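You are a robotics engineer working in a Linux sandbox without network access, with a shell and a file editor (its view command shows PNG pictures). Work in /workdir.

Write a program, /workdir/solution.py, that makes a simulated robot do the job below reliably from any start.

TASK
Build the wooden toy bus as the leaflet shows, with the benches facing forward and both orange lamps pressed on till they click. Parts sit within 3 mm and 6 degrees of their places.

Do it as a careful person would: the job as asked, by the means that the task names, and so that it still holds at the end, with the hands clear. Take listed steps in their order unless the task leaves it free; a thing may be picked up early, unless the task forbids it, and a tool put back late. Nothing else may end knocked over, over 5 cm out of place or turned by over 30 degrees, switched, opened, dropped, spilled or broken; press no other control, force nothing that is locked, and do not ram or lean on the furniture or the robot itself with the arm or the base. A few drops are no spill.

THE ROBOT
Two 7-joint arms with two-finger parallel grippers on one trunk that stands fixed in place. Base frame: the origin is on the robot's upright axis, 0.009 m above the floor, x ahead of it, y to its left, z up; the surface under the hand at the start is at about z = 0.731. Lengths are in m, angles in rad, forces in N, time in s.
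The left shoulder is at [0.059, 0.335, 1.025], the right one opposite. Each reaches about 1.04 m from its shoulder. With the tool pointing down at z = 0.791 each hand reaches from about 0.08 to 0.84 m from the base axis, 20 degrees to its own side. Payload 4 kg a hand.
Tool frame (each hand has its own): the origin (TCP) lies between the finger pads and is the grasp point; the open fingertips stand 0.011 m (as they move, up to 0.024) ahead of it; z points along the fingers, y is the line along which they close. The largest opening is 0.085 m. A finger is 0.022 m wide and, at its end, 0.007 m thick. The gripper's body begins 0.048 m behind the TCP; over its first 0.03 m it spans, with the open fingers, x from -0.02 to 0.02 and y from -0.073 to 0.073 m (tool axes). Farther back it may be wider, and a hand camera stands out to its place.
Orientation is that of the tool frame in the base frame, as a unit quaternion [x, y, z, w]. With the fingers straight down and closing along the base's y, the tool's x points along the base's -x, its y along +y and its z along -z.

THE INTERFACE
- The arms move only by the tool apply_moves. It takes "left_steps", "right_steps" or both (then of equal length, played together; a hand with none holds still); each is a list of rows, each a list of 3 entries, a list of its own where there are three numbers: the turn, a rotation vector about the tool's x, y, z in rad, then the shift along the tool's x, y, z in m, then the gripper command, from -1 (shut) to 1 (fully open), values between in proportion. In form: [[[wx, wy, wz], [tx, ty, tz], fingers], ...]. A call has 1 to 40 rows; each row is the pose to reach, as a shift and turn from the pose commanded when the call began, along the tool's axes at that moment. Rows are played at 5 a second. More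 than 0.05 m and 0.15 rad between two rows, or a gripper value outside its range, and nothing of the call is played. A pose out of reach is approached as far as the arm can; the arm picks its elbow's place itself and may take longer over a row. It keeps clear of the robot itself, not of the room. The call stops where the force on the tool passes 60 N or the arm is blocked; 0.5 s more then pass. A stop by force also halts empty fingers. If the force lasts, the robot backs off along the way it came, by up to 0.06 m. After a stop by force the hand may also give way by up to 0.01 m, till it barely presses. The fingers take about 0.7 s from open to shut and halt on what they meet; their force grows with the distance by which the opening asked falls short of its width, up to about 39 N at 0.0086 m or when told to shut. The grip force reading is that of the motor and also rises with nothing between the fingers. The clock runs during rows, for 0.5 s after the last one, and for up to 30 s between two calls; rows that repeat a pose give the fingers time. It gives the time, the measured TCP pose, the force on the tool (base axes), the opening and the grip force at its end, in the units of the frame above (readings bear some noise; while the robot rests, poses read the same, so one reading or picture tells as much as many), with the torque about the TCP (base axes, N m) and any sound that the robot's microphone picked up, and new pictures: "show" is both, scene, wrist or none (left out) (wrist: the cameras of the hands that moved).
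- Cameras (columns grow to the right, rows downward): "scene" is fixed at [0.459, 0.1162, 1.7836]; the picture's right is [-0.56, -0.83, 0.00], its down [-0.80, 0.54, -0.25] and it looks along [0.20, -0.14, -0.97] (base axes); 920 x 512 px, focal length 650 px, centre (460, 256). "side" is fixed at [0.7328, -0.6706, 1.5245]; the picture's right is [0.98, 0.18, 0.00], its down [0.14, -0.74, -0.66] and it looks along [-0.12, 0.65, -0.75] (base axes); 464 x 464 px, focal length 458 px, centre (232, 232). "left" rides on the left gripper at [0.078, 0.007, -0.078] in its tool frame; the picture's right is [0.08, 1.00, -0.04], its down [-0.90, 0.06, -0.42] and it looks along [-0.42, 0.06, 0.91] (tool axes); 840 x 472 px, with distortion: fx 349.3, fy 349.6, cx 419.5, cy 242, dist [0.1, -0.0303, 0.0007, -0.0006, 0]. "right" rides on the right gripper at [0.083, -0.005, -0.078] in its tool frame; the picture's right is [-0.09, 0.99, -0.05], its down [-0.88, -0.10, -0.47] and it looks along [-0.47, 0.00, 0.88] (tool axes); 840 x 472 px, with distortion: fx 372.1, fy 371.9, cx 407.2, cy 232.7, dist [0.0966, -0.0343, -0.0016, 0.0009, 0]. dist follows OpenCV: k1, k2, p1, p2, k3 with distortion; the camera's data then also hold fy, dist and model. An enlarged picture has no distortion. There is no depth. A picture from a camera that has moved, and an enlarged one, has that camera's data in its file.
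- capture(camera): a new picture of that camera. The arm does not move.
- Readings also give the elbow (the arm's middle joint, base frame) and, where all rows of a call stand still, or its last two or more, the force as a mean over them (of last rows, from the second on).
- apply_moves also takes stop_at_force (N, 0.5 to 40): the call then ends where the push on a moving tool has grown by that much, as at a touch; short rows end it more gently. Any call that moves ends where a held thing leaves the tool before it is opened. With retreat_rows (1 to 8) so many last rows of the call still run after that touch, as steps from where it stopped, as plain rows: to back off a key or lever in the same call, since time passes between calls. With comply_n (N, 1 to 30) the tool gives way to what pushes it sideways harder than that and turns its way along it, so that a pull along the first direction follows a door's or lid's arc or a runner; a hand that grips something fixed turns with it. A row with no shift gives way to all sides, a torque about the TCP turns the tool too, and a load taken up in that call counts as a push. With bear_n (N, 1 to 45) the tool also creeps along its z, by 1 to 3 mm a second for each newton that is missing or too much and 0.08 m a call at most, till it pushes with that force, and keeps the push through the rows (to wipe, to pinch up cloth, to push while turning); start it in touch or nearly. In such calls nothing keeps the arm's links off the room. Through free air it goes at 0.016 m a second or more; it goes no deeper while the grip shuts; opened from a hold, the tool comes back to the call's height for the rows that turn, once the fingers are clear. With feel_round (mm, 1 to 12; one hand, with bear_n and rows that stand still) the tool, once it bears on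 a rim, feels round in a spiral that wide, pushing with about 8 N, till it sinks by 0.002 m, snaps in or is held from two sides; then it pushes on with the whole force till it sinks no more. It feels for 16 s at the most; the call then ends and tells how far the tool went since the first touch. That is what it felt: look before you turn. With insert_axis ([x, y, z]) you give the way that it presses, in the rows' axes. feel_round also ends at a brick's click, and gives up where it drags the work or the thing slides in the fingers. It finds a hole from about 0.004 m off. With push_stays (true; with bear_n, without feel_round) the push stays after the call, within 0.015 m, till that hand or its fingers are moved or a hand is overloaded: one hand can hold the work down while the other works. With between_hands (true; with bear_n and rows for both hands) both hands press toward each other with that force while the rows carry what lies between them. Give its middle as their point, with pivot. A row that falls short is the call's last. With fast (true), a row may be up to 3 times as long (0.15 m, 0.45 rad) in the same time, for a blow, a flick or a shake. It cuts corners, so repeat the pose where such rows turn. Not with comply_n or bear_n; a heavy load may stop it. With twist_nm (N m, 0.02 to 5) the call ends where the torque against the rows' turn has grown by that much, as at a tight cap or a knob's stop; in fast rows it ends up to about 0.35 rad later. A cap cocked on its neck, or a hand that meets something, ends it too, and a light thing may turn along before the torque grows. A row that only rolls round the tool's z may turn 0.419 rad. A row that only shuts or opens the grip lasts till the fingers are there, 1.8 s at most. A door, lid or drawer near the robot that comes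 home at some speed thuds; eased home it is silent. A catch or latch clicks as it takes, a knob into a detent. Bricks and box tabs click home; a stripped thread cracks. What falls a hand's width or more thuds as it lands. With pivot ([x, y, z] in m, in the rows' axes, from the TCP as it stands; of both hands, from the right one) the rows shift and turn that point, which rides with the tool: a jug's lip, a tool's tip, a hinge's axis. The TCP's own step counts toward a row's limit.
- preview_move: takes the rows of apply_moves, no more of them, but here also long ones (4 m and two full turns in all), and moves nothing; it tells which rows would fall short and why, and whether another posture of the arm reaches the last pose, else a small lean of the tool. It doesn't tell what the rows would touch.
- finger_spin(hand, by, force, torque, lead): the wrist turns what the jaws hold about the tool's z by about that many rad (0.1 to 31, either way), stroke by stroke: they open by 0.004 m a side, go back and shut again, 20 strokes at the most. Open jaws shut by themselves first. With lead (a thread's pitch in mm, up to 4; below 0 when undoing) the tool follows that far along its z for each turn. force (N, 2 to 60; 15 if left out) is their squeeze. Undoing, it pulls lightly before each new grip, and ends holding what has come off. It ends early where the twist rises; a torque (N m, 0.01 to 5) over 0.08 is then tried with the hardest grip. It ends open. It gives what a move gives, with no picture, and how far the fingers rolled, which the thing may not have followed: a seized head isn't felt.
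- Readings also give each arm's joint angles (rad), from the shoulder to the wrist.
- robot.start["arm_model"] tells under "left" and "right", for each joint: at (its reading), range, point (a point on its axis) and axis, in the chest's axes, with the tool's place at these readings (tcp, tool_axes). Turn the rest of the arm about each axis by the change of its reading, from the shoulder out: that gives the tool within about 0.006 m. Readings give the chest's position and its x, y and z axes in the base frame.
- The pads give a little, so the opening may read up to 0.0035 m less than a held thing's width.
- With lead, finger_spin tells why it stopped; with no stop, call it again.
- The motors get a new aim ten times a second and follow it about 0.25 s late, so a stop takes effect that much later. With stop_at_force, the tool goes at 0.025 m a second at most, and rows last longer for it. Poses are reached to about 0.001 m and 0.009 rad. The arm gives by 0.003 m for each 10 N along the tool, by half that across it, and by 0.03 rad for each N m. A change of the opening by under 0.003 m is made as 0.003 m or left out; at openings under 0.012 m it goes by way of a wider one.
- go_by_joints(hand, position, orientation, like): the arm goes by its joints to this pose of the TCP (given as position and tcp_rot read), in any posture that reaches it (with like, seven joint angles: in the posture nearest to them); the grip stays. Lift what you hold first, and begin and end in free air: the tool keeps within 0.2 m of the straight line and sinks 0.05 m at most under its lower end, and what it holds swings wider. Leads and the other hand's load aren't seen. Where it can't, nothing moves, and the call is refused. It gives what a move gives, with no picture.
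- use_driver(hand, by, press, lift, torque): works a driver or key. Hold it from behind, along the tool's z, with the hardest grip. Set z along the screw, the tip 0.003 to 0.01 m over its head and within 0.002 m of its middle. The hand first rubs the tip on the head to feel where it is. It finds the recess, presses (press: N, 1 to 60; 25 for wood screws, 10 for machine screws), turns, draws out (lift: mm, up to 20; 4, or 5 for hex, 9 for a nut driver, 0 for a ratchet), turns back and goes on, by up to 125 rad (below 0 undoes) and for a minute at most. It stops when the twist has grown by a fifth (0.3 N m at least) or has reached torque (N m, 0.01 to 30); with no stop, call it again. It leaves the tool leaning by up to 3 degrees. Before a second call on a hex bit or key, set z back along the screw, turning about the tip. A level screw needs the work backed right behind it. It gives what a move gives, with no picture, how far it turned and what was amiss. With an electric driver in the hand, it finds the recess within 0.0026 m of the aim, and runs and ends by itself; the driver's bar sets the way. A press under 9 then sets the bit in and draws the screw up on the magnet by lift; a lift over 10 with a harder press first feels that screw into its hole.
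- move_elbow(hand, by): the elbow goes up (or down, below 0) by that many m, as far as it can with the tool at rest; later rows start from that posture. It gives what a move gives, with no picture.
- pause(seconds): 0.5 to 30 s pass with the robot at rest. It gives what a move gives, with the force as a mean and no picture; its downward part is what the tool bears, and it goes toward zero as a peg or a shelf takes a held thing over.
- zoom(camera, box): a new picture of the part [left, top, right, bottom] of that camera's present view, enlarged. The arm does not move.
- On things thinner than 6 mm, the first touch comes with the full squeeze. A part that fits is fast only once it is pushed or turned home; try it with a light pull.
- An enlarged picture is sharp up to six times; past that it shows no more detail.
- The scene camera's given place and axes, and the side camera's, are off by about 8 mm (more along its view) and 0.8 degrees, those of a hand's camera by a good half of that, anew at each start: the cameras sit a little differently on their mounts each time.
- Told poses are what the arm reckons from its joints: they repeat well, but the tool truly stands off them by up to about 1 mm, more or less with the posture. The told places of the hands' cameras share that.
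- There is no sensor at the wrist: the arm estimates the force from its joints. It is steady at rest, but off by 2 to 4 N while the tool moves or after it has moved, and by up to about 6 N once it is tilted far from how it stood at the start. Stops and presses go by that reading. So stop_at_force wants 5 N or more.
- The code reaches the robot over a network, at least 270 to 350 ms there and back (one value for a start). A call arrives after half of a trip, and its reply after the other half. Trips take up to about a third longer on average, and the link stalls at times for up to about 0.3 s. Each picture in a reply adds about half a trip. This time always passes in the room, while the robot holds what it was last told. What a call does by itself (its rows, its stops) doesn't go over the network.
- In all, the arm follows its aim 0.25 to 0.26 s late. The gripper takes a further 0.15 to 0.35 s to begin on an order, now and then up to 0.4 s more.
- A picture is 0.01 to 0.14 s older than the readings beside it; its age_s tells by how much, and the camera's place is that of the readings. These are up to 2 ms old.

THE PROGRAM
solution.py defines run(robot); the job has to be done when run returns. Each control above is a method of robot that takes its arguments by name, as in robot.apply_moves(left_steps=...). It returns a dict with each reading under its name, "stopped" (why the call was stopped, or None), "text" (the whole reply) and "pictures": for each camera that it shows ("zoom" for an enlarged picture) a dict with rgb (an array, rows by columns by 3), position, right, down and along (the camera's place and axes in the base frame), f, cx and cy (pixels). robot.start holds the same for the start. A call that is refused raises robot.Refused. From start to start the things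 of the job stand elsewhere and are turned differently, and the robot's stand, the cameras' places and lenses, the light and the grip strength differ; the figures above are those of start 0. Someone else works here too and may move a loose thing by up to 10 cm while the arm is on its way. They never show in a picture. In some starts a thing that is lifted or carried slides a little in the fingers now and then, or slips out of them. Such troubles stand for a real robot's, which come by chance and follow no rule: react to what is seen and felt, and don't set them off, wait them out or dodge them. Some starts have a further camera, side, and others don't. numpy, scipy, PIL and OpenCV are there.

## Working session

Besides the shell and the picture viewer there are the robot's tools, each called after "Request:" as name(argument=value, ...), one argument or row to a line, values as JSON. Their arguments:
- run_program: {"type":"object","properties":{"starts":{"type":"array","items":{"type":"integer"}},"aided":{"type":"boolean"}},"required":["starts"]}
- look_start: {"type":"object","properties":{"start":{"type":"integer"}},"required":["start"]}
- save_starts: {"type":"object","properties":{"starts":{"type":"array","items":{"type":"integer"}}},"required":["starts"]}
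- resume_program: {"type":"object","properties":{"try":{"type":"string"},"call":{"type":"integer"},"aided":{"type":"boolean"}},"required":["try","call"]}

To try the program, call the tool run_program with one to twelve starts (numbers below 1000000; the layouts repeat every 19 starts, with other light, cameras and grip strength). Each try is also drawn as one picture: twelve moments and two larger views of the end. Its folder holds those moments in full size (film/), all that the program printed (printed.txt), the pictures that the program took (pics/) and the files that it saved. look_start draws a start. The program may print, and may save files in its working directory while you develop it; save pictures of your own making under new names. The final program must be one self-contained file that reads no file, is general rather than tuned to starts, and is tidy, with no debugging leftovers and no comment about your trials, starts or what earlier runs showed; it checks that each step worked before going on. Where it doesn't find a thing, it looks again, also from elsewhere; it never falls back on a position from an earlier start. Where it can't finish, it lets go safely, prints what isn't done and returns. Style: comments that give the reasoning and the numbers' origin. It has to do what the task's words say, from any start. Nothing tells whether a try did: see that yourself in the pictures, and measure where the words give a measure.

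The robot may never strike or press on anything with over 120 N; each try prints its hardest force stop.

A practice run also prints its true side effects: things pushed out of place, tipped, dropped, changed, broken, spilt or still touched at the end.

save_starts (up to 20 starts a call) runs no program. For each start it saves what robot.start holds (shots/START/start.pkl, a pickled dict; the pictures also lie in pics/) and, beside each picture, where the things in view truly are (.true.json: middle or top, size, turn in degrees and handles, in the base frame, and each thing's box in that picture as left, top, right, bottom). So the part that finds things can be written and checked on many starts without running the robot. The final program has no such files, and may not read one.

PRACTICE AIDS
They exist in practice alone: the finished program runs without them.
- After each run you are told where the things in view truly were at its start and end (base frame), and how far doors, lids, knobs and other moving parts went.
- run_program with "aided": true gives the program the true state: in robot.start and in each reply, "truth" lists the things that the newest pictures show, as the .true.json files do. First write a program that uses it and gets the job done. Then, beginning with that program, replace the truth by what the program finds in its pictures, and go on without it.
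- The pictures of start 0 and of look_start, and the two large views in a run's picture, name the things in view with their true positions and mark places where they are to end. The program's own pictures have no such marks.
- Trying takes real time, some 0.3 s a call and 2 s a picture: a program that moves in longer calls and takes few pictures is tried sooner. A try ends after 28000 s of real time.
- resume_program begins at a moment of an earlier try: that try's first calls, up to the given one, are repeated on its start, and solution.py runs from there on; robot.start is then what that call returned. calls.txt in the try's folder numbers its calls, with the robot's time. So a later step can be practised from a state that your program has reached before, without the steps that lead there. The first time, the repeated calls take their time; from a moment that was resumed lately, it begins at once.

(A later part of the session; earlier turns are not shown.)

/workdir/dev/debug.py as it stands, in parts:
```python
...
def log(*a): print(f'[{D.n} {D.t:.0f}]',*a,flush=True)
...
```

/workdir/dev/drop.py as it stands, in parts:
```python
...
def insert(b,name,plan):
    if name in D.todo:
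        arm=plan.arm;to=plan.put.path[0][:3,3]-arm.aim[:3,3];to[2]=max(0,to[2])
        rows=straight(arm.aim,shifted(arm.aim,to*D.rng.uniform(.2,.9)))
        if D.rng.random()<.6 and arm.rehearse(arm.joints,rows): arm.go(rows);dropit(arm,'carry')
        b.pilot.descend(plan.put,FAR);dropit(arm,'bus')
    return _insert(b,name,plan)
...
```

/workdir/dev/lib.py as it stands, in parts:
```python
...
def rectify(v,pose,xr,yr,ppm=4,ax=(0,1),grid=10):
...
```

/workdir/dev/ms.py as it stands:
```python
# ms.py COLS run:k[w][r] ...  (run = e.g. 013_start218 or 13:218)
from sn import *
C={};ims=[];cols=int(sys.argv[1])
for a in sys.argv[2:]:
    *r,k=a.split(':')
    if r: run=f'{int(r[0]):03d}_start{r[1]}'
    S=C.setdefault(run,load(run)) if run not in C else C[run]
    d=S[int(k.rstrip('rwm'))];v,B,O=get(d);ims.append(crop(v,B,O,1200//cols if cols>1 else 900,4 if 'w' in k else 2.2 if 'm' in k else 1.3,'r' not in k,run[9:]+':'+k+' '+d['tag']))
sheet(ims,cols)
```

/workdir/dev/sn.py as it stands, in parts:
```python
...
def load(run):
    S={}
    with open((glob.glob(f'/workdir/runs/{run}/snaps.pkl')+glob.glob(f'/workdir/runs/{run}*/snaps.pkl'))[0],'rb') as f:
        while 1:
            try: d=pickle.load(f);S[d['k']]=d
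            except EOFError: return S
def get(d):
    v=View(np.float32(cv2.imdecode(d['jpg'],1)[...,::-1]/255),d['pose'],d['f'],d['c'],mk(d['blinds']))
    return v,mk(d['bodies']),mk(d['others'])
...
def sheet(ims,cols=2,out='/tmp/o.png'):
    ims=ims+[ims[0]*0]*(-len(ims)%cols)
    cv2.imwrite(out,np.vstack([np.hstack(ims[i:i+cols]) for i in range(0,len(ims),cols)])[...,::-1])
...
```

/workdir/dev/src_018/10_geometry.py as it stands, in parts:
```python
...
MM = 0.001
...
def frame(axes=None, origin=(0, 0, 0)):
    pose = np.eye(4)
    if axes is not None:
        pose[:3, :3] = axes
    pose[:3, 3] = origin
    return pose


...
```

```bash
cd /workdir; cat dev/lg.py; grep -A25 "FAILED trunk" runs/018_start34/log.txt | cut -c1-200 | head -40; for s in 19 23 27 31 34 36 37; do echo == $s; grep -E "DROP|FAILED|SLIDE|Stopped|not clear" runs/018_start$s/log.txt | cut -c1-150; done
```

```text
# lg.py run:start:part ...   compact log of one part
import sys,re
for a in sys.argv[1:]:
    r,s,p=a.split(':');on=False;print('==',a)
    for l in open(f'/workdir/runs/{int(r):03d}_start{s}/log.txt'):
        if f'plan {p}' in l: on=True
        if on and not(l.split(']')[1:2] and l.split(']')[1].startswith('  follow')): print(re.sub(r'\s+',' ',l)[:150])
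        if f'MOUNTED {p}' in l: break
FAILED trunk Traceback (most recent call last):
  File "solution.py", line 2346, in mount
    try: _mount(b,name)
         ~~~~~~^^^^^^^^
  File "solution.py", line 2267, in w
    t=time.time();r=f(*a,**k);D.dt=time.time()-t;after(r,*a,**k);return r
                    ~^^^^^^^^
  File "solution.py", line 2205, in mount
    plan = self.pick(name)
  File "solution.py", line 2267, in w
    t=time.time();r=f(*a,**k);D.dt=time.time()-t;after(r,*a,**k);return r
                    ~^^^^^^^^
  File "solution.py", line 2003, in pick
    plan, far = self.approach(name)
                ~~~~~~~~~~~~~^^^^^^
  File "solution.py", line 1982, in approach
    plan = self.plan_pick(name)
  File "solution.py", line 1975, in plan_pick
    self.slide(name)
    ~~~~~~~~~~^^^^^^
  File "solution.py", line 1962, in slide
    route = plan_touch(place, self.arms, name, points[:len(points) // 2:len(points) // 24 + 1])
  File "solution.py", line 1710, in plan_touch
    station = Station(PARTS[name], arms, tips, Obstacles(place, name), body, 0.012, 0)
  File "solution.py", line 1557, in __init__
    tools = poses @ np.array([grip.pose for grip in choices])[:, None]
== 19
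[95 237] DROP yellow bench rise [639.6 269.9 798.4]
[187 437] DROP left lamp rise [ 480.3 -272.8  802.1]
[277 631] DROP right lamp rise [ 453.7 -146.1  870.3]
[380 851] DROP bonnet rise [868.5 271.9 845.1]
[396 878] SLIDE bonnet [859.2 281.3 786.2] 20 [19.3 -5.2  0. ] 1s
[413 917] SLIDE bonnet [872. 272. 787.] 20 [ -0. -16.   0.] 1s
[430 956] SLIDE bonnet [872.5 252.5 787. ] 20 [  4.1 -15.5   0. ] 1s
[447 995] SLIDE bonnet [870.  245.6 787.3] 20 [ -0. -16.   0.] 1s
[510 1134] DROP back panel rise [767.2 331.2 850.5]
[538 1182] DROP windscreen rise [747.1 293.7 970.6]
[642 1412] DROP drum rise [ 580.7 -218.5  815. ]
[711 1557] DROP bale rise [ 527.2 -409.   935. ]
[773 1727] DROP churn rise [ 431.7 -232.7  815.5]
[820 1825] DROP ladder rise [750.1 253.4 931.8]
[836 1854] SLIDE ladder [814.9 248.6 803.2] 20 [ 72.7 -42.    0. ] 1s
FAILED ladder the ladder could not be mounted
[858 1940] DROP sign rise [715.5 181.4 954.8]
FAILED sign the sign could not be mounted
== 23
[54 145] DROP red bench carry [648.7 152.2 971.3]
FAILED red bench dev: too many examinations
[185 773] DROP left lamp rise [ 652.2 -281.4  790.4]
[211 836] SLIDE left lamp [ 667.6 -233.5  783. ] 20 [-14.5 -54.1   0. ] 1s
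[326 1138] DROP grille carry [ 632.2 -160.4  959.2]
[411 1364] DROP back panel carry [ 640.4  192.4 1020. ]
[456 1491] DROP windscreen rise [647.3 246.3 905.4]
[472 1532] SLIDE windscreen [762.7 275.6 787.5] 0 [ 0. 92.  0.] 3s
[538 1768] DROP roof rise [ 796.7 -124.8  820.4]
[605 1919] DROP trunk rise [501.5 -74.9 891.5]
[946 2800] DROP bale rise [ 542.1 -282.   830. ]
[1016 2942] DROP ladder bus [ 575.9   30.7 1125.8]
[1158 3306] DROP sign rise [639.3 127.7 897.4]
== 27
[95 231] DROP blue bench rise [461.3 273.9 833.8]
[183 443] DROP left lamp rise [ 754.8 -205.1  783. ]
[253 590] DROP right lamp rise [ 502.2 -221.2  858.7]
[349 801] DROP bonnet bus [568.3 -71.1 948.5]
FAILED bonnet the bonnet is nowhere to be seen
[431 1227] DROP back panel rise [645.6 426.9 857.4]
[461 1296] DROP windscreen carry [ 596.9  130.9 1006.6]
FAILED windscreen the windscreen could not be mounted
== 31
[53 138] DROP red bench rise [797.7  28.1 855.6]
[154 422] DROP yellow bench rise [ 471.8 -142.7  865.9]
FAILED yellow bench the yellow bench could not be mounted
[237 765] DROP left lamp rise [ 521.4 -367.1  917.2]
[359 1019] DROP back panel rise [660.  221.1 888.9]
[405 1133] DROP windscreen rise [ 617.2  188.1 1010.6]
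[473 1298] DROP drum rise [ 417.1 -275.9  881.8]
[519 1386] DROP trunk rise [ 698.6 -359.1  940.7]
[586 1515] DROP churn rise [ 477.5 -443.7  792.3]
[616 1576] DROP ladder rise [637.  142.5 909.5]
[632 1612] SLIDE ladder [693.5 128.2 813.6] 0 [ 79.2 -79.2   0. ] 1s
FAILED ladder the ladder could not be mounted
Stopped, as the left arm was stopped (None). Not mounted: yellow bench, ladder, sign.
The hands are not clear: the left arm was stopped (None).
== 34
[53 160] DROP red bench rise [449.9  40.1 847. ]
FAILED red bench dev: too many examinations
[193 835] DROP left lamp rise [ 560.7 -549.7  819.2]
[279 1037] DROP grille rise [632.2 129.9 904.7]
[295 1079] SLIDE grille [644.6 155.  780. ] 0 [-34.8   9.3   0. ] 1s
[445 1448] DROP back panel rise [702.1 261.3 990. ]
[514 1640] DROP roof rise [ 685.2 -160.   891.5]
[582 1792] DROP trunk carry [ 513.4  -86.1 1020.6]
FAILED trunk Traceback (most recent call last):
[675 2213] DROP churn carry [ 661.6 -277.2  999.9]
[744 2363] DROP ladder rise [ 686.6  180.3 1071.6]
[791 2498] DROP sign rise [725.6  98.2 816.4]
== 36
[53 158] DROP red bench rise [612.2 528.3 957.6]
[143 379] DROP yellow bench rise [762.8 290.2 894.1]
[171 504] SLIDE yellow bench [729.1 295.8 773.1] 0 [72.  0.  0.] 2s
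FAILED yellow bench the yellow bench could not be mounted
Stopped, as the left arm was stopped (None). Not mounted: yellow bench, left lamp, right lamp, grille, bonnet, back panel, windscreen, roof, drum, tru
The hands are not clear: the left arm was stopped (None).
== 37
[32 112] DROP green bench rise [444.  -66.1 961.3]
FAILED green bench the green bench is nowhere to be seen
[281 918] DROP back panel rise [772.1 268.6 892.2]
[297 958] SLIDE back panel [850.7 242.2 857.3] 20 [15.5 58.   0. ] 1s
[362 1175] DROP windscreen carry [ 617.    23.4 1011.9]
FAILED windscreen the windscreen could not be mounted
```

```bash
cd /workdir && f(){ awk -v a=$2 -v b=$3 '{n=substr($1,2)+0; if (substr($1,1,1)=="[") c=n; if (c>=a && c<=b) print}' runs/018_start$1/log.txt | grep -v " follow " | tr -s ' ' | cut -c1-230; }; echo 19; f 19 380 470; echo; f 19 820 911
```

```text
19
[380 851] DROP bonnet rise [868.5 271.9 845.1]
[381 852] > apply_moves {} heard: thud
Looking again: drill.
[390 862] find roof 1.09 1s [784.6 -12.3 740.3] #112
[390 862] find bonnet 0.80 1s [860.7 274.3 747.7] #113
[390 862] survey done 13s
[396 878] EXAMINE bonnet True flat [860.9 274. 747.6] 0.88 [861.2 274.6 747.3] [-0. 0. -1.] 8s true [861. 275. 748.] #114 #115 #116
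[396 878] plan bonnet NONE 1s
[396 878] SLIDE bonnet [859.2 281.3 786.2] 20 [19.3 -5.2 0. ] 1s
[399 894] > apply_moves {'stop_at_force': 6} stopped in row 21 (left hand): the force on the tool changed by as much as was asked; the commanded pose now lies on the row's line, as far along as the tool got
[399 894] guarded False [-0.5 0.5 4.9 -2. -2. -0.3] [-0.4, 1.0, 0.5]
[400 896] bear 6 True [ 0.8 0.3 -0.1 -0.4 -5.9 2. ] [-1.6, 0.2, 6.0]
Looking again: the fingers had no room at the bonnet.
[407 904] find roof 1.09 1s [784.6 -12.3 740.2] #119
[407 904] find bonnet 0.80 1s [878.8 269.2 747.7] #120
[407 904] survey done 12s
[413 917] EXAMINE bonnet True flat [879. 268.9 747.6] 0.82 [879.5 269.3 747.2] [ 0. 0. -1.] 4s true [879. 270. 748.] #121 #122 #123
[413 917] plan bonnet NONE 0s
[413 917] SLIDE bonnet [872. 272. 787.] 20 [ -0. -16. 0.] 1s
[416 932] guarded True [ 0.3 -0. 4.1 2.7 -1.7 -3.6] [-2.0, 0.0, 2.1]
[417 935] bear 6 True [ 2.4 -0.2 3.5 -2.3 -9.7 0.1] [0.5, -0.1, 5.7]
Looking again: the fingers had no room at the bonnet.
[424 941] find roof 1.09 1s [784.6 -12.3 740.2] #126
[424 941] survey done 11s
[430 956] EXAMINE bonnet True flat [873.8 257. 747.6] 0.88 [874. 257.2 747.2] [-0. -0. -1.] 5s true [874. 257. 748.] #127 #128 #129
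[430 956] plan bonnet NONE 1s
[430 956] SLIDE bonnet [872.5 252.5 787. ] 20 [ 4.1 -15.5 0. ] 1s
[433 970] guarded True [ 0.3 -0.8 3.9 -2. 0.3 -0.3] [-2.8, -1.0, 3.8]
[434 973] bear 6 True [ 1.4 -1.7 3.3 0.6 -4. -1.9] [0.1, -2.1, 5.9]
Looking again: the fingers had no room at the bonnet.
[441 980] find roof 1.09 1s [784.6 -12.3 740.1] #132
[441 980] find bonnet 0.81 1s [876.9 242.6 747.7] #133
[441 980] survey done 11s
[447 995] EXAMINE bonnet True flat [877.3 242.3 747.6] 0.89 [877.6 242.9 747.5] [ 0. 0. -1.] 7s true [878. 243. 748.] #134 #135 #136
[447 995] plan bonnet NONE 1s
[447 995] SLIDE bonnet [870. 245.6 787.3] 20 [ -0. -16. 0.] 1s
[450 1010] guarded True [-0.2 -0.2 3.7 -3.6 -2. -2.7] [-2.3, 0.7, 6.5]
[451 1012] bear 6 True [ 1.2 -0.6 3.4 -1.2 -5.7 -2. ] [0.3, 0.5, 4.7]
Looking again: the fingers had no room at the bonnet.
[458 1020] find roof 1.09 1s [784.6 -12.3 740.1] #139
[458 1020] survey done 11s
[464 1034] EXAMINE bonnet True flat [874.1 230.7 747.6] 0.84 [874. 231.1 747.5] [ 0. -0. -1.] 10s true [874. 231. 748.] #140 #141 #142
[464 1034] plan bonnet left 2.1 w43 o85 lean 30/30 RELAY 1s
[468 1045] confirm 0.94/0.94 #143
[468 1045] plan bonnet left 2.1 w43 o85 lean 30/30 RELAY 1s
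[470 1050] near [ 0.1 -0.1 -0.2 -0. -0. 0.1] 0.91 #144

[820 1825] DROP ladder rise [750.1 253.4 931.8]
Looking again: drill.
[830 1837] find ladder 0.08 3s #257
[830 1837] survey done 17s
[830 1837] find ladder 0.08 3s #258
[836 1854] EXAMINE ladder True askew [818.3 249.9 755.8] 0.87 [823.7 246.7 763.7] [0. 1. 0.2] 56s true [824. 247. 763.] #259 #260 #261
[836 1854] plan ladder NONE 1s
[836 1854] SLIDE ladder [814.9 248.6 803.2] 20 [ 72.7 -42. 0. ] 1s
[839 1895] > apply_moves {'stop_at_force': 6} stopped in row 21 (left hand): the force on the tool changed by as much as was asked; the commanded pose now lies on the row's line, as far along as the tool got
[839 1895] guarded False [ 0.6 0.3 3.9 0.7 0.3 -3.9] [0.7, -0.7, 0.3]
[840 1901] bear 6 True [ -1.3 0.7 -50.1 2. -2. 0.3] [-2.8, 1.6, 4.0]
[841 1906] > apply_moves {} left hand out of reach, approached as far as the arm can: row 14 (row 14: joint 4 at its end (1 is at the shoulder); short by 0.021 m and 0.0 rad)
Looking again: the left arm was stopped (None).
[842 1907] > apply_moves {} left hand out of reach, approached as far as the arm can: row 2 (row 2: joint 4 at its end (1 is at the shoulder); short by 0.007 m and 0.0 rad)
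Looking again: the left arm was stopped (None).
[843 1909] > apply_moves {} left hand out of reach, approached as far as the arm can: row 2 (row 2: joint 4 at its end (1 is at the shoulder); short by 0.008 m and 0.017 rad)
Looking again: the left arm was stopped (None).
[844 1910] > apply_moves {} left hand out of reach, approached as far as the arm can: row 1 (row 1: joint 4 at its end (1 is at the shoulder); short by 0.004 m and 0.0 rad)
Looking again: the left arm was stopped (None).
[845 1911] > apply_moves {} left hand out of reach, approached as far as the arm can: row 1 (row 1: joint 4 at its end (1 is at the shoulder); short by 0.004 m and 0.0 rad)
Looking again: the left arm was stopped (None).
[846 1912] > apply_moves {} left hand out of reach, approached as far as the arm can: row 1 (row 1: joint 4 at its end (1 is at the shoulder); short by 0.004 m and 0.017 rad)
Looking again: the left arm was stopped (None).
[847 1913] > apply_moves {} left hand out of reach, approached as far as the arm can: row 1 (row 1: joint 4 at its end (1 is at the shoulder); short by 0.004 m and 0.017 rad)
Looking again: the left arm was stopped (None).
[848 1914] > apply_moves {} left hand out of reach, approached as far as the arm can: row 1 (row 1: joint 4 at its end (1 is at the shoulder); short by 0.007 m and 0.017 rad)
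Looking again: the left arm was stopped (None).
FAILED ladder the ladder could not be mounted
[849 1920] plan sign left 1.2 w8 o24 lean 0/0 2s
[853 1928] confirm 0.91/0.91 #263
[853 1928] plan sign left 1.2 w8 o24 lean 1/0 2s
[855 1932] near [ 0. -0.2 -0.1 -5.9 -4.9 -1. ] 0.93 #264
[856 1936] guarded True [-0.3 0.2 0.2 0.7 -0.3 4.5] [0.6, 0.4, -0.2]
[858 1940] DROP sign rise [715.5 181.4 954.8]
[859 1942] > apply_moves {} heard: thud
Looking again: drill.
[868 1952] find ladder 0.08 2s #267
[868 1952] find sign 0.08 3s #268
[868 1952] survey done 17s
[868 1952] find sign 0.10 3s #269
[874 1970] EXAMINE sign True askew [730.8 129.8 751. ] 0.90 [709.2 141. 747.8] [0.4 0. 0.9] 56s true [709. 141. 747.] #270 #271 #272
[874 1970] plan sign NONE 2s
Looking again: no hand reaches the sign.
[880 2004] find ladder 0.08 2s #275
[880 2004] survey done 33s
[880 2004] plan sign NONE 1s
Looking again: no hand reaches the sign.
[885 2004] find ladder 0.08 3s #278
[885 2004] survey done 15s
[885 2004] plan sign NONE 1s
Looking again: no hand reaches the sign.
[890 2004] find ladder 0.08 2s #281
[890 2004] survey done 13s
[890 2004] plan sign NONE 1s
Looking again: no hand reaches the sign.
[895 2004] find ladder 0.08 3s #284
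[895 2004] find sign 0.92 1s [708.8 141.3 747.8] #285
[895 2004] survey done 14s
[895 2004] plan sign NONE 2s
Looking again: no hand reaches the sign.
[900 2004] find ladder 0.08 4s #288
[900 2004] survey done 14s
[900 2004] plan sign NONE 1s
Looking again: no hand reaches the sign.
[905 2004] find ladder 0.08 2s #291
[905 2004] survey done 13s
[905 2004] plan sign NONE 1s
Looking again: no hand reaches the sign.
[910 2004] find ladder 0.08 2s #294
[910 2004] survey done 13s
[910 2004] plan sign NONE 1s
Looking again: no hand reaches the sign.
FAILED sign the sign could not be mounted
```

```bash
cd /workdir && cat > dev/seg.sh <<'E'
#!/bin/sh
# seg.sh RUN START FROMCALL TOCALL
awk -v a=$3 -v b=$4 '{n=substr($1,2)+0; if (substr($1,1,1)=="[") c=n; if (c>=a && c<=b) print}' /workdir/runs/$1_start$2/log.txt | grep -v -E " follow |survey done| find .* [01]\.[0-9]+ [0-9]+s +#" | tr -s ' ' | cut -c1-${5:-170}
E
chmod +x dev/seg.sh; echo 23; dev/seg.sh 018 23 54 130 | head -24; echo 27; dev/seg.sh 018 27 349 420| head -24; echo; dev/seg.sh 018 27 461 579 | head -60
```

```text
23
[54 145] DROP red bench carry [648.7 152.2 971.3]
[55 146] > apply_moves {} heard: thud
Looking again: drill.
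[69 186] EXAMINE red bench False flat [623.8 97.5 772.1] 0.00 48s true [624. 102. 765.] #16 #17 #18
[75 222] EXAMINE red bench False flat [648.6 151.6 827.1] 0.30 58s true [624. 102. 765.] #19 #20 #21
[87 313] EXAMINE red bench False flat [645.2 92.9 767.1] 0.41 88s true [624. 102. 765.] #25 #26 #27
[93 351] EXAMINE red bench False flat [625.1 107. 753. ] 0.00 64s true [624. 102. 765.] #28 #29 #30
[107 455] EXAMINE red bench False flat [674.9 308. 837.1] 0.08 88s true [624. 102. 765.] #34 #35 #36
[115 509] EXAMINE red bench False flat [587.4 146. 802.1] 0.38 75s true [624. 102. 765.] #38 #39 #40
[121 547] EXAMINE red bench False flat [628.5 111.2 806. ] 0.31 65s true [624. 102. 765.] #41 #42 #43
27
[349 801] DROP bonnet bus [568.3 -71.1 948.5]
Looking again: drill.
[358 812] find roof 1.05 1s [709.3 -23.2 746. ] #106
[364 834] EXAMINE bonnet False flat [574.6 -79. 799.1] 0.46 76s true [569. -85. 796.] #109 #110 #111
[371 879] EXAMINE bonnet False flat [554.8 18.6 814.1] 0.00 68s true [569. -85. 796.] #112 #113 #114
[377 918] EXAMINE bonnet False flat [602.6 20. 814.1] 0.00 51s true [569. -85. 796.] #115 #116 #117
[394 1023] EXAMINE bonnet False flat [ 492.7 -451.2 754.1] 0.05 33s true [569. -85. 796.] #123 #124 #125
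[410 1111] EXAMINE bonnet False flat [ 451.6 -608.8 754.1] 0.03 62s true [569. -85. 796.] #130 #131 #132

[461 1296] DROP windscreen carry [ 596.9 130.9 1006.6]
Looking again: drill.
[476 1327] EXAMINE windscreen True flat [707.1 189.1 737.9] 0.75 [707.6 188.6 738.5] [1. 0. 0.] 38s true [707. 189. 738.] #155 #156 #157
[476 1327] plan windscreen left 3.7 w40 o56 lean 15/15 RELAY 0s
[480 1363] confirm 0.81/0.81 #158
[480 1363] plan windscreen left 3.6 w40 o56 lean 15/15 RELAY 1s
[482 1367] near [-0.3 0.3 -0.1 -0.3 -0.4 0.6] 0.76 #159
[483 1371] guarded True [ 0.3 0.3 -0.4 3.1 1.4 1.7] [0.8, -1.7, -0.9]
[485 1376] picked width 39.5 39.6
[488 1384] grip [-0.1 0. -0.8 0.2 -6.7 -0.3] 0.79 #160
[490 1390] guarded True [-0.1 0.4 0.3 0.2 0.9 2.1] [-0.9, -2.5, 1.3]
[492 1394] plan windscreen left 5.5 w40 o56 lean 60/30 0s
[492 1394] REFUSED go_by_joints it found no way there; nothing moved
[493 1402] REFUSED go_by_joints it found no way there; nothing moved
[494 1406] REFUSED go_by_joints it found no way there; nothing moved
[495 1409] REFUSED go_by_joints it found no way there; nothing moved
Looking again: the left arm found no way.
[501 1419] find roof 1.05 1s [709.3 -23.2 746. ] #163
[501 1419] plan windscreen left 5.6 w40 o56 lean 60/30 1s
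[501 1419] REFUSED go_by_joints it found no way there; nothing moved
[502 1436] REFUSED go_by_joints it found no way there; nothing moved
[503 1439] REFUSED go_by_joints it found no way there; nothing moved
[504 1443] REFUSED go_by_joints it found no way there; nothing moved
Looking again: the left arm found no way.
[510 1452] plan windscreen left 5.6 w40 o56 lean 60/30 0s
[510 1452] REFUSED go_by_joints it found no way there; nothing moved
[511 1468] REFUSED go_by_joints it found no way there; nothing moved
[512 1471] REFUSED go_by_joints it found no way there; nothing moved
[513 1475] REFUSED go_by_joints it found no way there; nothing moved
Looking again: the left arm found no way.
[519 1485] plan windscreen left 5.6 w40 o56 lean 60/30 0s
[519 1485] REFUSED go_by_joints it found no way there; nothing moved
[520 1501] REFUSED go_by_joints it found no way there; nothing moved
[521 1504] REFUSED go_by_joints it found no way there; nothing moved
[522 1508] REFUSED go_by_joints it found no way there; nothing moved
Looking again: the left arm found no way.
[528 1518] plan windscreen left 5.6 w40 o56 lean 60/30 0s
[528 1518] REFUSED go_by_joints it found no way there; nothing moved
[529 1533] REFUSED go_by_joints it found no way there; nothing moved
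[530 1536] REFUSED go_by_joints it found no way there; nothing moved
[531 1540] REFUSED go_by_joints it found no way there; nothing moved
Looking again: the left arm found no way.
[537 1550] find roof 1.06 1s [709.3 -23.2 746. ] #176
[537 1550] plan windscreen left 5.6 w40 o56 lean 60/30 0s
[537 1550] REFUSED go_by_joints it found no way there; nothing moved
[538 1567] REFUSED go_by_joints it found no way there; nothing moved
[539 1571] REFUSED go_by_joints it found no way there; nothing moved
[540 1575] REFUSED go_by_joints it found no way there; nothing moved
Looking again: the left arm found no way.
[546 1584] find roof 1.05 1s [709.3 -23.2 746. ] #180
[546 1584] plan windscreen left 5.6 w40 o56 lean 60/30 0s
[546 1584] REFUSED go_by_joints it found no way there; nothing moved
[547 1602] REFUSED go_by_joints it found no way there; nothing moved
[548 1605] REFUSED go_by_joints it found no way there; nothing moved
[549 1609] REFUSED go_by_joints it found no way there; nothing moved
Looking again: the left arm found no way.
FAILED windscreen the windscreen could not be mounted
```

```bash
cd /workdir && python3 dev/ms.py 3 18:19:115w 260w 271w
```

```text
(no output)
```

View /tmp/o.png

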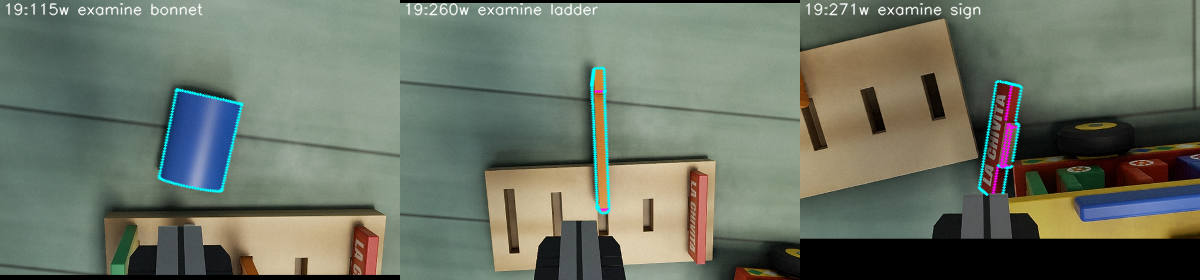

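```bash
cd /workdir && python3 dev/ms.py 3 18:23:16wr 17wr 18wr 18:27:109wr 110wr 111wr; echo 31; dev/seg.sh 018 31 154 215 | head -50; dev/seg.sh 018 31 616 640 | head; echo 36;  dev/seg.sh 018 36 143 180 | head -20
```

```text
31
[154 422] DROP yellow bench rise [ 471.8 -142.7 865.9]
[155 423] > apply_moves {} heard: thud
Looking again: drill.
[170 463] EXAMINE yellow bench False flat [531.9 -71.4 810. ] 0.12 80s true [331. 41. 11.] #47 #48 #49
[176 500] EXAMINE yellow bench False flat [ 471.7 -142.8 760. ] 0.08 58s true [331. 41. 11.] #50 #51 #52
[186 598] find yellow bench 0.55 48s [ 845.1 -352. 759.5] #56
[192 621] EXAMINE yellow bench True flat [ 845.1 -352. 759.5] 0.66 [ 860.7 -331.2 759.5] [-0. -0. -1.] 45s true [331. 41. 11.] #57 #58 #59
[192 621] plan yellow bench NONE 1s
Looking again: no hand reaches the yellow bench.
[198 655] find roof 0.94 1s [ 736.2 -189.4 750.3] #62
[198 655] find yellow bench 0.07 24s [ 860.7 -331.2 759.5] #63
[198 655] plan yellow bench NONE 1s
Looking again: no hand reaches the yellow bench.
[203 655] find roof 0.95 1s [ 736.2 -189.3 750.3] #66
[203 655] find yellow bench 0.08 19s [ 860.7 -331.2 759.5] #67
[203 655] plan yellow bench NONE 1s
Looking again: no hand reaches the yellow bench.
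[208 655] find roof 0.94 1s [ 736.2 -189.3 750.3] #70
[208 655] find yellow bench 0.09 9s [ 860.7 -331.2 759.5] #71
[208 655] plan yellow bench NONE 0s
Looking again: no hand reaches the yellow bench.
[213 655] find yellow bench 0.07 15s [ 860.7 -331.2 759.5] #74
[213 655] plan yellow bench NONE 1s
Looking again: no hand reaches the yellow bench.
[616 1576] DROP ladder rise [637. 142.5 909.5]
Looking again: drill.
[626 1588] find yellow bench 0.08 11s [ 860.7 -331.2 759.5] #228
[632 1612] EXAMINE ladder True askew [714.6 126.5 762.3] 0.87 [693.8 130. 772.2] [ 0. -1. 0.2] 55s true [693. 129. 772.] #230 #231 #232
[632 1612] plan ladder NONE 2s
[632 1612] SLIDE ladder [693.5 128.2 813.6] 0 [ 79.2 -79.2 0. ] 1s
[635 1651] guarded True [-0.1 -0.8 1.6 -2. 0. -2. ] [-0.5, -0.3, 3.5]
[636 1657] > apply_moves {'bear_n': 6} left hand out of reach, approached as far as the arm can: row 24 (row 24: joint 4 at its end (1 is at the shoulder); short by 0.002
[636 1657] bear 6 False [-25.7 21.5 -52.3 2.1 -6. -5.9] [-0.7, -2.2, -0.7]
[637 1659] > apply_moves {} left hand out of reach, approached as far as the arm can: row 1 (row 1: joint 4 at its end (1 is at the shoulder); short by 0.008 m and 0.0 ra
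36
[143 379] DROP yellow bench rise [762.8 290.2 894.1]
[144 381] > apply_moves {} heard: thud
Looking again: drill.
[153 392] find bonnet 0.18 9s [ 722. -117.4 757. ] #44
[153 392] find yellow bench 0.53 28s [722.5 276.9 753.5] #45
[159 432] EXAMINE yellow bench False flat [722.5 276.9 753.5] 0.40 68s true [712. 289. 759.] #46 #47 #48
[165 468] EXAMINE yellow bench False flat [763. 289.7 763.1] 0.50 87s true [712. 289. 759.] #49 #50 #51
[171 504] EXAMINE yellow bench True askew [716.2 289.9 770.5] 0.61 [708.5 288.9 738.5] [-1. 0.1 -0.1] 100s true [712. 289. 759.] #52 #53 #54
[171 504] plan yellow bench NONE 0s
[171 504] SLIDE yellow bench [729.1 295.8 773.1] 0 [72. 0. 0.] 2s
[174 544] guarded True [-0.4 -0.1 -0.3 -0. 0. -2.8] [1.2, 0.1, 0.1]
[175 549] > apply_moves {'bear_n': 6} left hand out of reach, approached as far as the arm can: row 22 (row 22: joint 4 at its end (1 is at the shoulder); short by 0.003 
[175 549] bear 6 False [-7.3 2.7 -8.5 2.8 -4.9 3.7] [0.6, 2.0, 4.6]
[176 550] > apply_moves {} left hand out of reach, approached as far as the arm can: row 1 (row 1: joint 4 at its end (1 is at the shoulder); short by 0.005 m and 0.0 rad
Looking again: the left arm was stopped (None).
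[177 551] > apply_moves {} left hand out of reach, approached as far as the arm can: row 2 (row 2: joint 4 at its end (1 is at the shoulder); short by 0.008 m and 0.017 r
Looking again: the left arm was stopped (None).
[178 552] > apply_moves {} left hand out of reach, approached as far as the arm can: row 2 (row 2: joint 4 at its end (1 is at the shoulder); short by 0.006 m and 0.017 r
Looking again: the left arm was stopped (None).
[179 554] > apply_moves {} left hand out of reach, approached as far as the arm can: row 2 (row 2: joint 4 at its end (1 is at the shoulder); short by 0.006 m and 0.017 r
```

View /tmp/o.png

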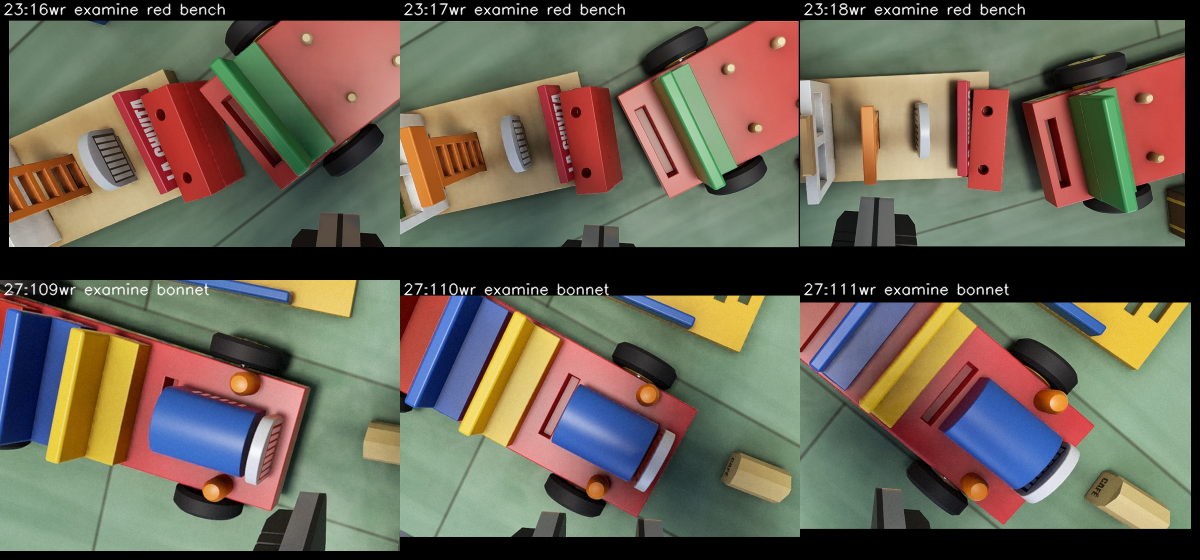

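```bash
cd /workdir && python3 dev/ms.py 3 18:36:52w 53w 54w 18:31:57w 58w 231w; echo 34; dev/seg.sh 018 34 582 640 | head -12; echo 37; dev/seg.sh 018 37 362 432 | head -14;  dev/seg.sh 018 34 279 400 | grep -E "SLIDE|plan|EXAM|Look|MOUNT"; dev/seg.sh 018 23 605 900 | grep -E "SLIDE|plan|EXAM|Look|MOUNT"
```

```text
34
[582 1792] DROP trunk carry [ 513.4 -86.1 1020.6]
[583 1794] > apply_moves {} heard: thud, thud, thud
Looking again: drill.
[597 1840] EXAMINE trunk False flat [ 620.5 -111.6 818.5] 0.21 37s true [184. 84. 63.] #212 #213 #214
[603 1876] EXAMINE trunk False flat [620.8 -72. 813.5] 0.20 34s true [184. 84. 63.] #215 #216 #217
[609 1913] EXAMINE trunk False flat [513.3 -86.5 903.5] 0.09 34s true [184. 84. 63.] #218 #219 #220
[616 1956] EXAMINE trunk False flat [619. 19.6 828.5] 0.21 30s true [184. 84. 63.] #221 #222 #223
[625 2012] EXAMINE trunk False flat [556.6 -19.5 913.5] 0.13 32s true [184. 84. 63.] #225 #226 #227
[635 2074] EXAMINE trunk False flat [531.1 -30.8 908.5] 0.19 37s true [184. 84. 63.] #229 #230 #231
[637 2107] find trunk 0.54 8s [ 551.7 -222.4 758.4] #232
37
[362 1175] DROP windscreen carry [ 617. 23.4 1011.9]
[363 1177] > apply_moves {} heard: thud, thud
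Looking again: drill.
[371 1185] find roof 1.00 1s [ 716. -113.8 755.8] #126
[377 1214] EXAMINE windscreen False flat [597.5 -19.6 849.2] 0.17 46s true [133. 258. 8.] #130 #131 #132
[384 1259] EXAMINE windscreen False flat [609.3 55.7 809.2] 0.14 68s true [133. 258. 8.] #133 #134 #135
[390 1296] EXAMINE windscreen False flat [617.2 23.4 854.2] 0.21 67s true [133. 258. 8.] #136 #137 #138
[396 1332] EXAMINE windscreen True flat [704. 159. 789.2] 0.65 [735.4 146. 747.9] [ 1. -0. 0.] 59s true [133. 258. 8.] #139 #140 #141
[396 1332] plan windscreen NONE 0s
Looking again: no hand reaches the windscreen.
[402 1366] plan windscreen NONE 0s
Looking again: no hand reaches the windscreen.
[407 1366] plan windscreen NONE 1s
Looking again: no hand reaches the windscreen.
Looking again: drill.
[295 1079] EXAMINE grille True flat [643.2 167.9 751.5] 0.89 [643.9 166.2 751.6] [1. 0. 0.] 1s true [644. 167. 751.] #100 #101 #102
[295 1079] plan grille NONE 0s
[295 1079] SLIDE grille [644.6 155. 780. ] 0 [-34.8 9.3 0. ] 1s
Looking again: the fingers had no room at the grille.
[312 1127] EXAMINE grille True flat [609.6 176.8 751.5] 0.87 [610.5 175.2 752.1] [1. 0. 0.] 1s true [610. 175. 751.] #107 #108 #109
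[312 1127] plan grille left 1.6 w45 o61 lean 0/0 RELAY 0s
[316 1134] plan grille left 1.6 w45 o61 lean 0/0 RELAY 0s
[328 1159] plan grille right 3.8 w45 o61 lean 60/30 0s
[333 1174] plan grille right 3.7 w45 o61 lean 60/30 0s
[350 1205] MOUNTED grille wall 1962 cpu 551
[350 1205] plan bonnet right 0.8 w45 o61 lean 7/7 2s
[354 1213] plan bonnet right 0.7 w45 o61 lean 7/7 0s
Looking again: the right arm was stopped (stopped (right hand): the held thing left the tool; the commanded pose is now the measured one).
[373 1263] EXAMINE bonnet True flat [553.1 231.4 769.9] 0.95 [553.5 230.6 769.7] [ 0. 1. -0.] 3s true [553. 231. 770.] #127 #128 #129
[373 1263] plan bonnet left 2.2 w60 o76 lean 30/60 RELAY 1s
[377 1273] plan bonnet left 2.1 w60 o76 lean 30/60 RELAY 1s
[389 1304] plan bonnet right 0.5 w45 o61 lean 0/0 0s
[394 1320] plan bonnet right 0.3 w45 o61 lean 0/0 0s
Looking again: the right arm was stopped (stopped in row 6 (right hand): the held thing left the tool; the commanded pose is now the measured one).
Looking again: drill.
[621 1959] EXAMINE trunk True flat [488.3 17.3 761.2] 0.80 [491.3 16. 761.4] [-0. 0. 1.] 5s true [491. 16. 762.] #215 #216 #217
[621 1959] plan trunk left 3.6 w48 o64 lean 60/30 RELAY 3s
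[625 1973] plan trunk left 2.6 w48 o64 lean 30/60 RELAY 1s
[630 1990] plan trunk left 1.3 w48 o53 lean 7/8 1s
[635 2000] plan trunk left 1.2 w48 o53 lean 7/8 1s
Looking again: the trunk did not go in.
[671 2078] plan trunk left 3.4 w48 o0 lean -/8 0s
Looking again: the trunk did not go in.
[703 2142] plan trunk left 3.5 w48 o0 lean -/9 0s
Looking again: the trunk did not go in.
[754 2280] EXAMINE trunk True flat [536.9 341.6 761.2] 0.84 [538.5 340.3 761.4] [-0. 0. 1.] 3s true [540. 340. 764.] #237 #238 #239
[754 2280] plan trunk left 3.0 w48 o64 lean 30/60 RELAY 1s
[758 2294] plan trunk left 0.6 w48 o64 lean 0/0 0s
[763 2315] plan trunk left 0.6 w48 o64 lean 0/0 0s
Looking again: the trunk did not go in.
[799 2384] plan trunk left 3.4 w48 o0 lean -/0 0s
Looking again: the trunk did not go in.
[831 2448] plan trunk left 3.4 w48 o0 lean -/0 0s
Looking again: the trunk did not go in.
[882 2584] EXAMINE trunk True flat [539.3 341.6 761.2] 0.81 [540.9 340.1 761.5] [-0. -0. 1.] 3s true [540. 340. 762.] #258 #259 #260
[882 2584] plan trunk left 3.0 w48 o64 lean 30/60 RELAY 1s
[886 2598] plan trunk left 0.8 w48 o64 lean 0/0 0s
[891 2620] plan trunk left 3.0 w48 o64 lean 30/60 RELAY 2s
[896 2642] plan trunk left 0.8 w48 o64 lean 0/0 0s
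```

View /tmp/o.png

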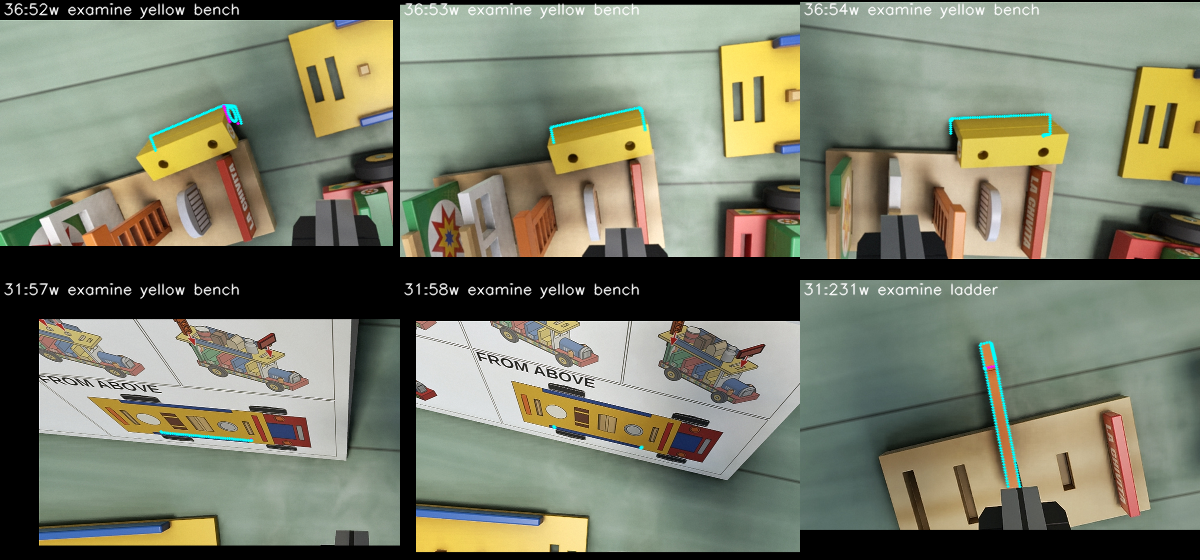

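```bash
cd /workdir && dev/seg.sh 018 23 621 900 | grep -E "confirm|grip" | head -12; python3 dev/ms.py 4 18:23:215m 216m 216mr 218m 219m 220m 220mr 222m; cat dev/ex.py
```

```text
[625 1973] confirm 0.91/0.91 #218
[630 1990] confirm 0.89/0.89 #219
[635 2000] confirm 0.85/0.85 #220
[643 2026] grip [-0.4 -0.1 -0.3 0.2 -3.5 -0. ] 0.74 #222
[645 2029] grip [ 0.4 -0.2 0.3 0.2 3. -0. ] 0.77 #224
[675 2083] grip [-0.1 0.3 -1.8 -2.5 14.7 2.3] 0.80 #226
[677 2093] grip [ 0.5 0.1 1.6 0.3 1. -0.3] 0.80 #228
[707 2148] grip [-0.4 -0.3 -0.3 0.6 -1.4 -0.3] 0.75 #230
[709 2158] grip [ 0.1 0.2 0. -0.4 2.4 -0.1] 0.79 #232
[758 2294] confirm 0.88/0.88 #240
[763 2315] confirm 0.86/0.86 #241
[771 2333] grip [ 0.2 0.1 -0. -0.2 3.1 -0.2] 0.81 #243
# offline test of examine on logged cases
from sn import *
import time
def cases(run):
    for f in sorted(glob.glob(f'/workdir/runs/{run:03d}_start*/log.txt')):
        s=int(re.search(r'start(\d+)',f)[1])
        for l in open(f):
            m=re.match(r'.*EXAMINE (.*) (True|False) (\w+) \[(.*?)\].*true \[(.*?)\] (.*)',l)
            if m:
                spot,true=(np.array(x.split(),float)*MM for x in (m[4],m[5]))
                if abs(spot-true).max()<.046: yield s,m[1],m[2],m[3],spot,true,[int(k[1:]) for k in m[6].split()]
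if __name__=='__main__':
  run=int(sys.argv[1]);C=[c for c in cases(run) if (c[2],c[3])!=('True','flat')][int(sys.argv[2])::2]
  for s,name,ok,kind,spot,true,K in C:
    w,arms,S=wsnap(run,s,K[0],False);V=[get(S[k])[0] for k in K];t=time.time()
    others = [body for body in w.without(name) if length(body.middle - spot) < body.radius + 0.15]
    R=locate_askew(Body(PARTS[name].shape,np.eye(4),w.scale).centred(spot),V,others,w.table)
    sc,(b,)=R[0];good=[round(float(r[0]),2) for r in R if length(r[1][0].middle-true)<.003]
    print(s,K[0],name,ok,f'{sc:.2f}',(b.middle-true)*1e3,-b.pose[2,:3],len(good),good[:1],[n for n,o in w.things.items() if overlaps(b,[o])],f'{time.time()-t:.0f}s',flush=True)
```

View /tmp/o.png

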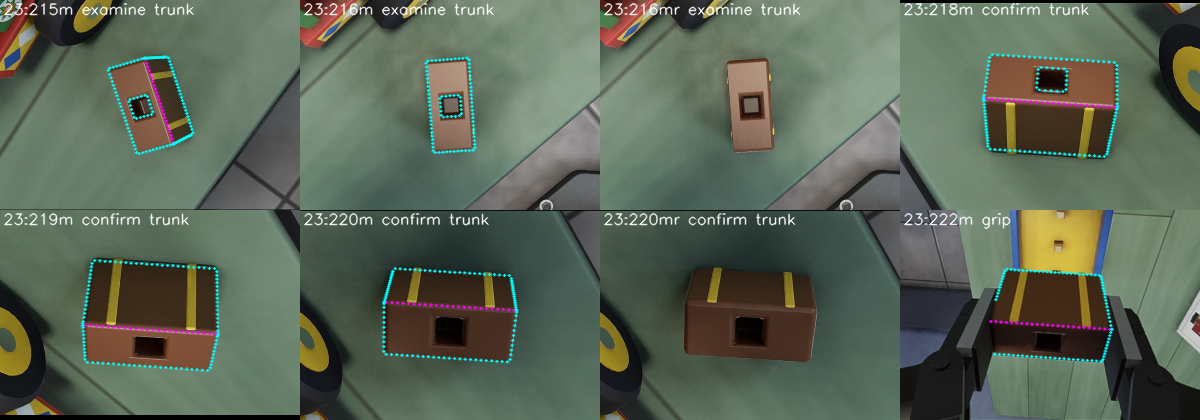

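```bash
cd /workdir && cat > /tmp/a.py <<'E'
import sys;sys.path.insert(0,'/workdir/dev')
from sn import *
S=load('018_start23/');ims=[]
def R(S,k,pose_off,xr,yr,ax,S2=None):
    v,B,O=get(S[k]);b=B[0];P=b.pose.copy();P[:3,:3]*=b.scale;P=P@frame(origin=np.array(pose_off)*MM)
    return rectify(v,P,xr,yr,6,ax)
ims.append(R(S,218,(0,0,0),(-30,30),(-30,30),(1,0)))
ims.append(R(S,216,(0,0,0),(-30,30),(-30,30),(1,0)))
S2=load('017_start305/');k=[k for k,d in S2.items() if d['tag']=='confirm trunk'][0]
ims.append(R(S2,k,(0,0,33.7),(-30,30),(-30,30),(1,0)))
ims.append(R(S2,k+1,(0,0,33.7),(-30,30),(-30,30),(1,0)))
for s in (11,-11): ims.append(R(S,218,(s,0,0),(-30,30),(-14,46),(1,2)))
sheet(ims,3)
E
python3 /tmp/a.py
```

```text
(no output)
```

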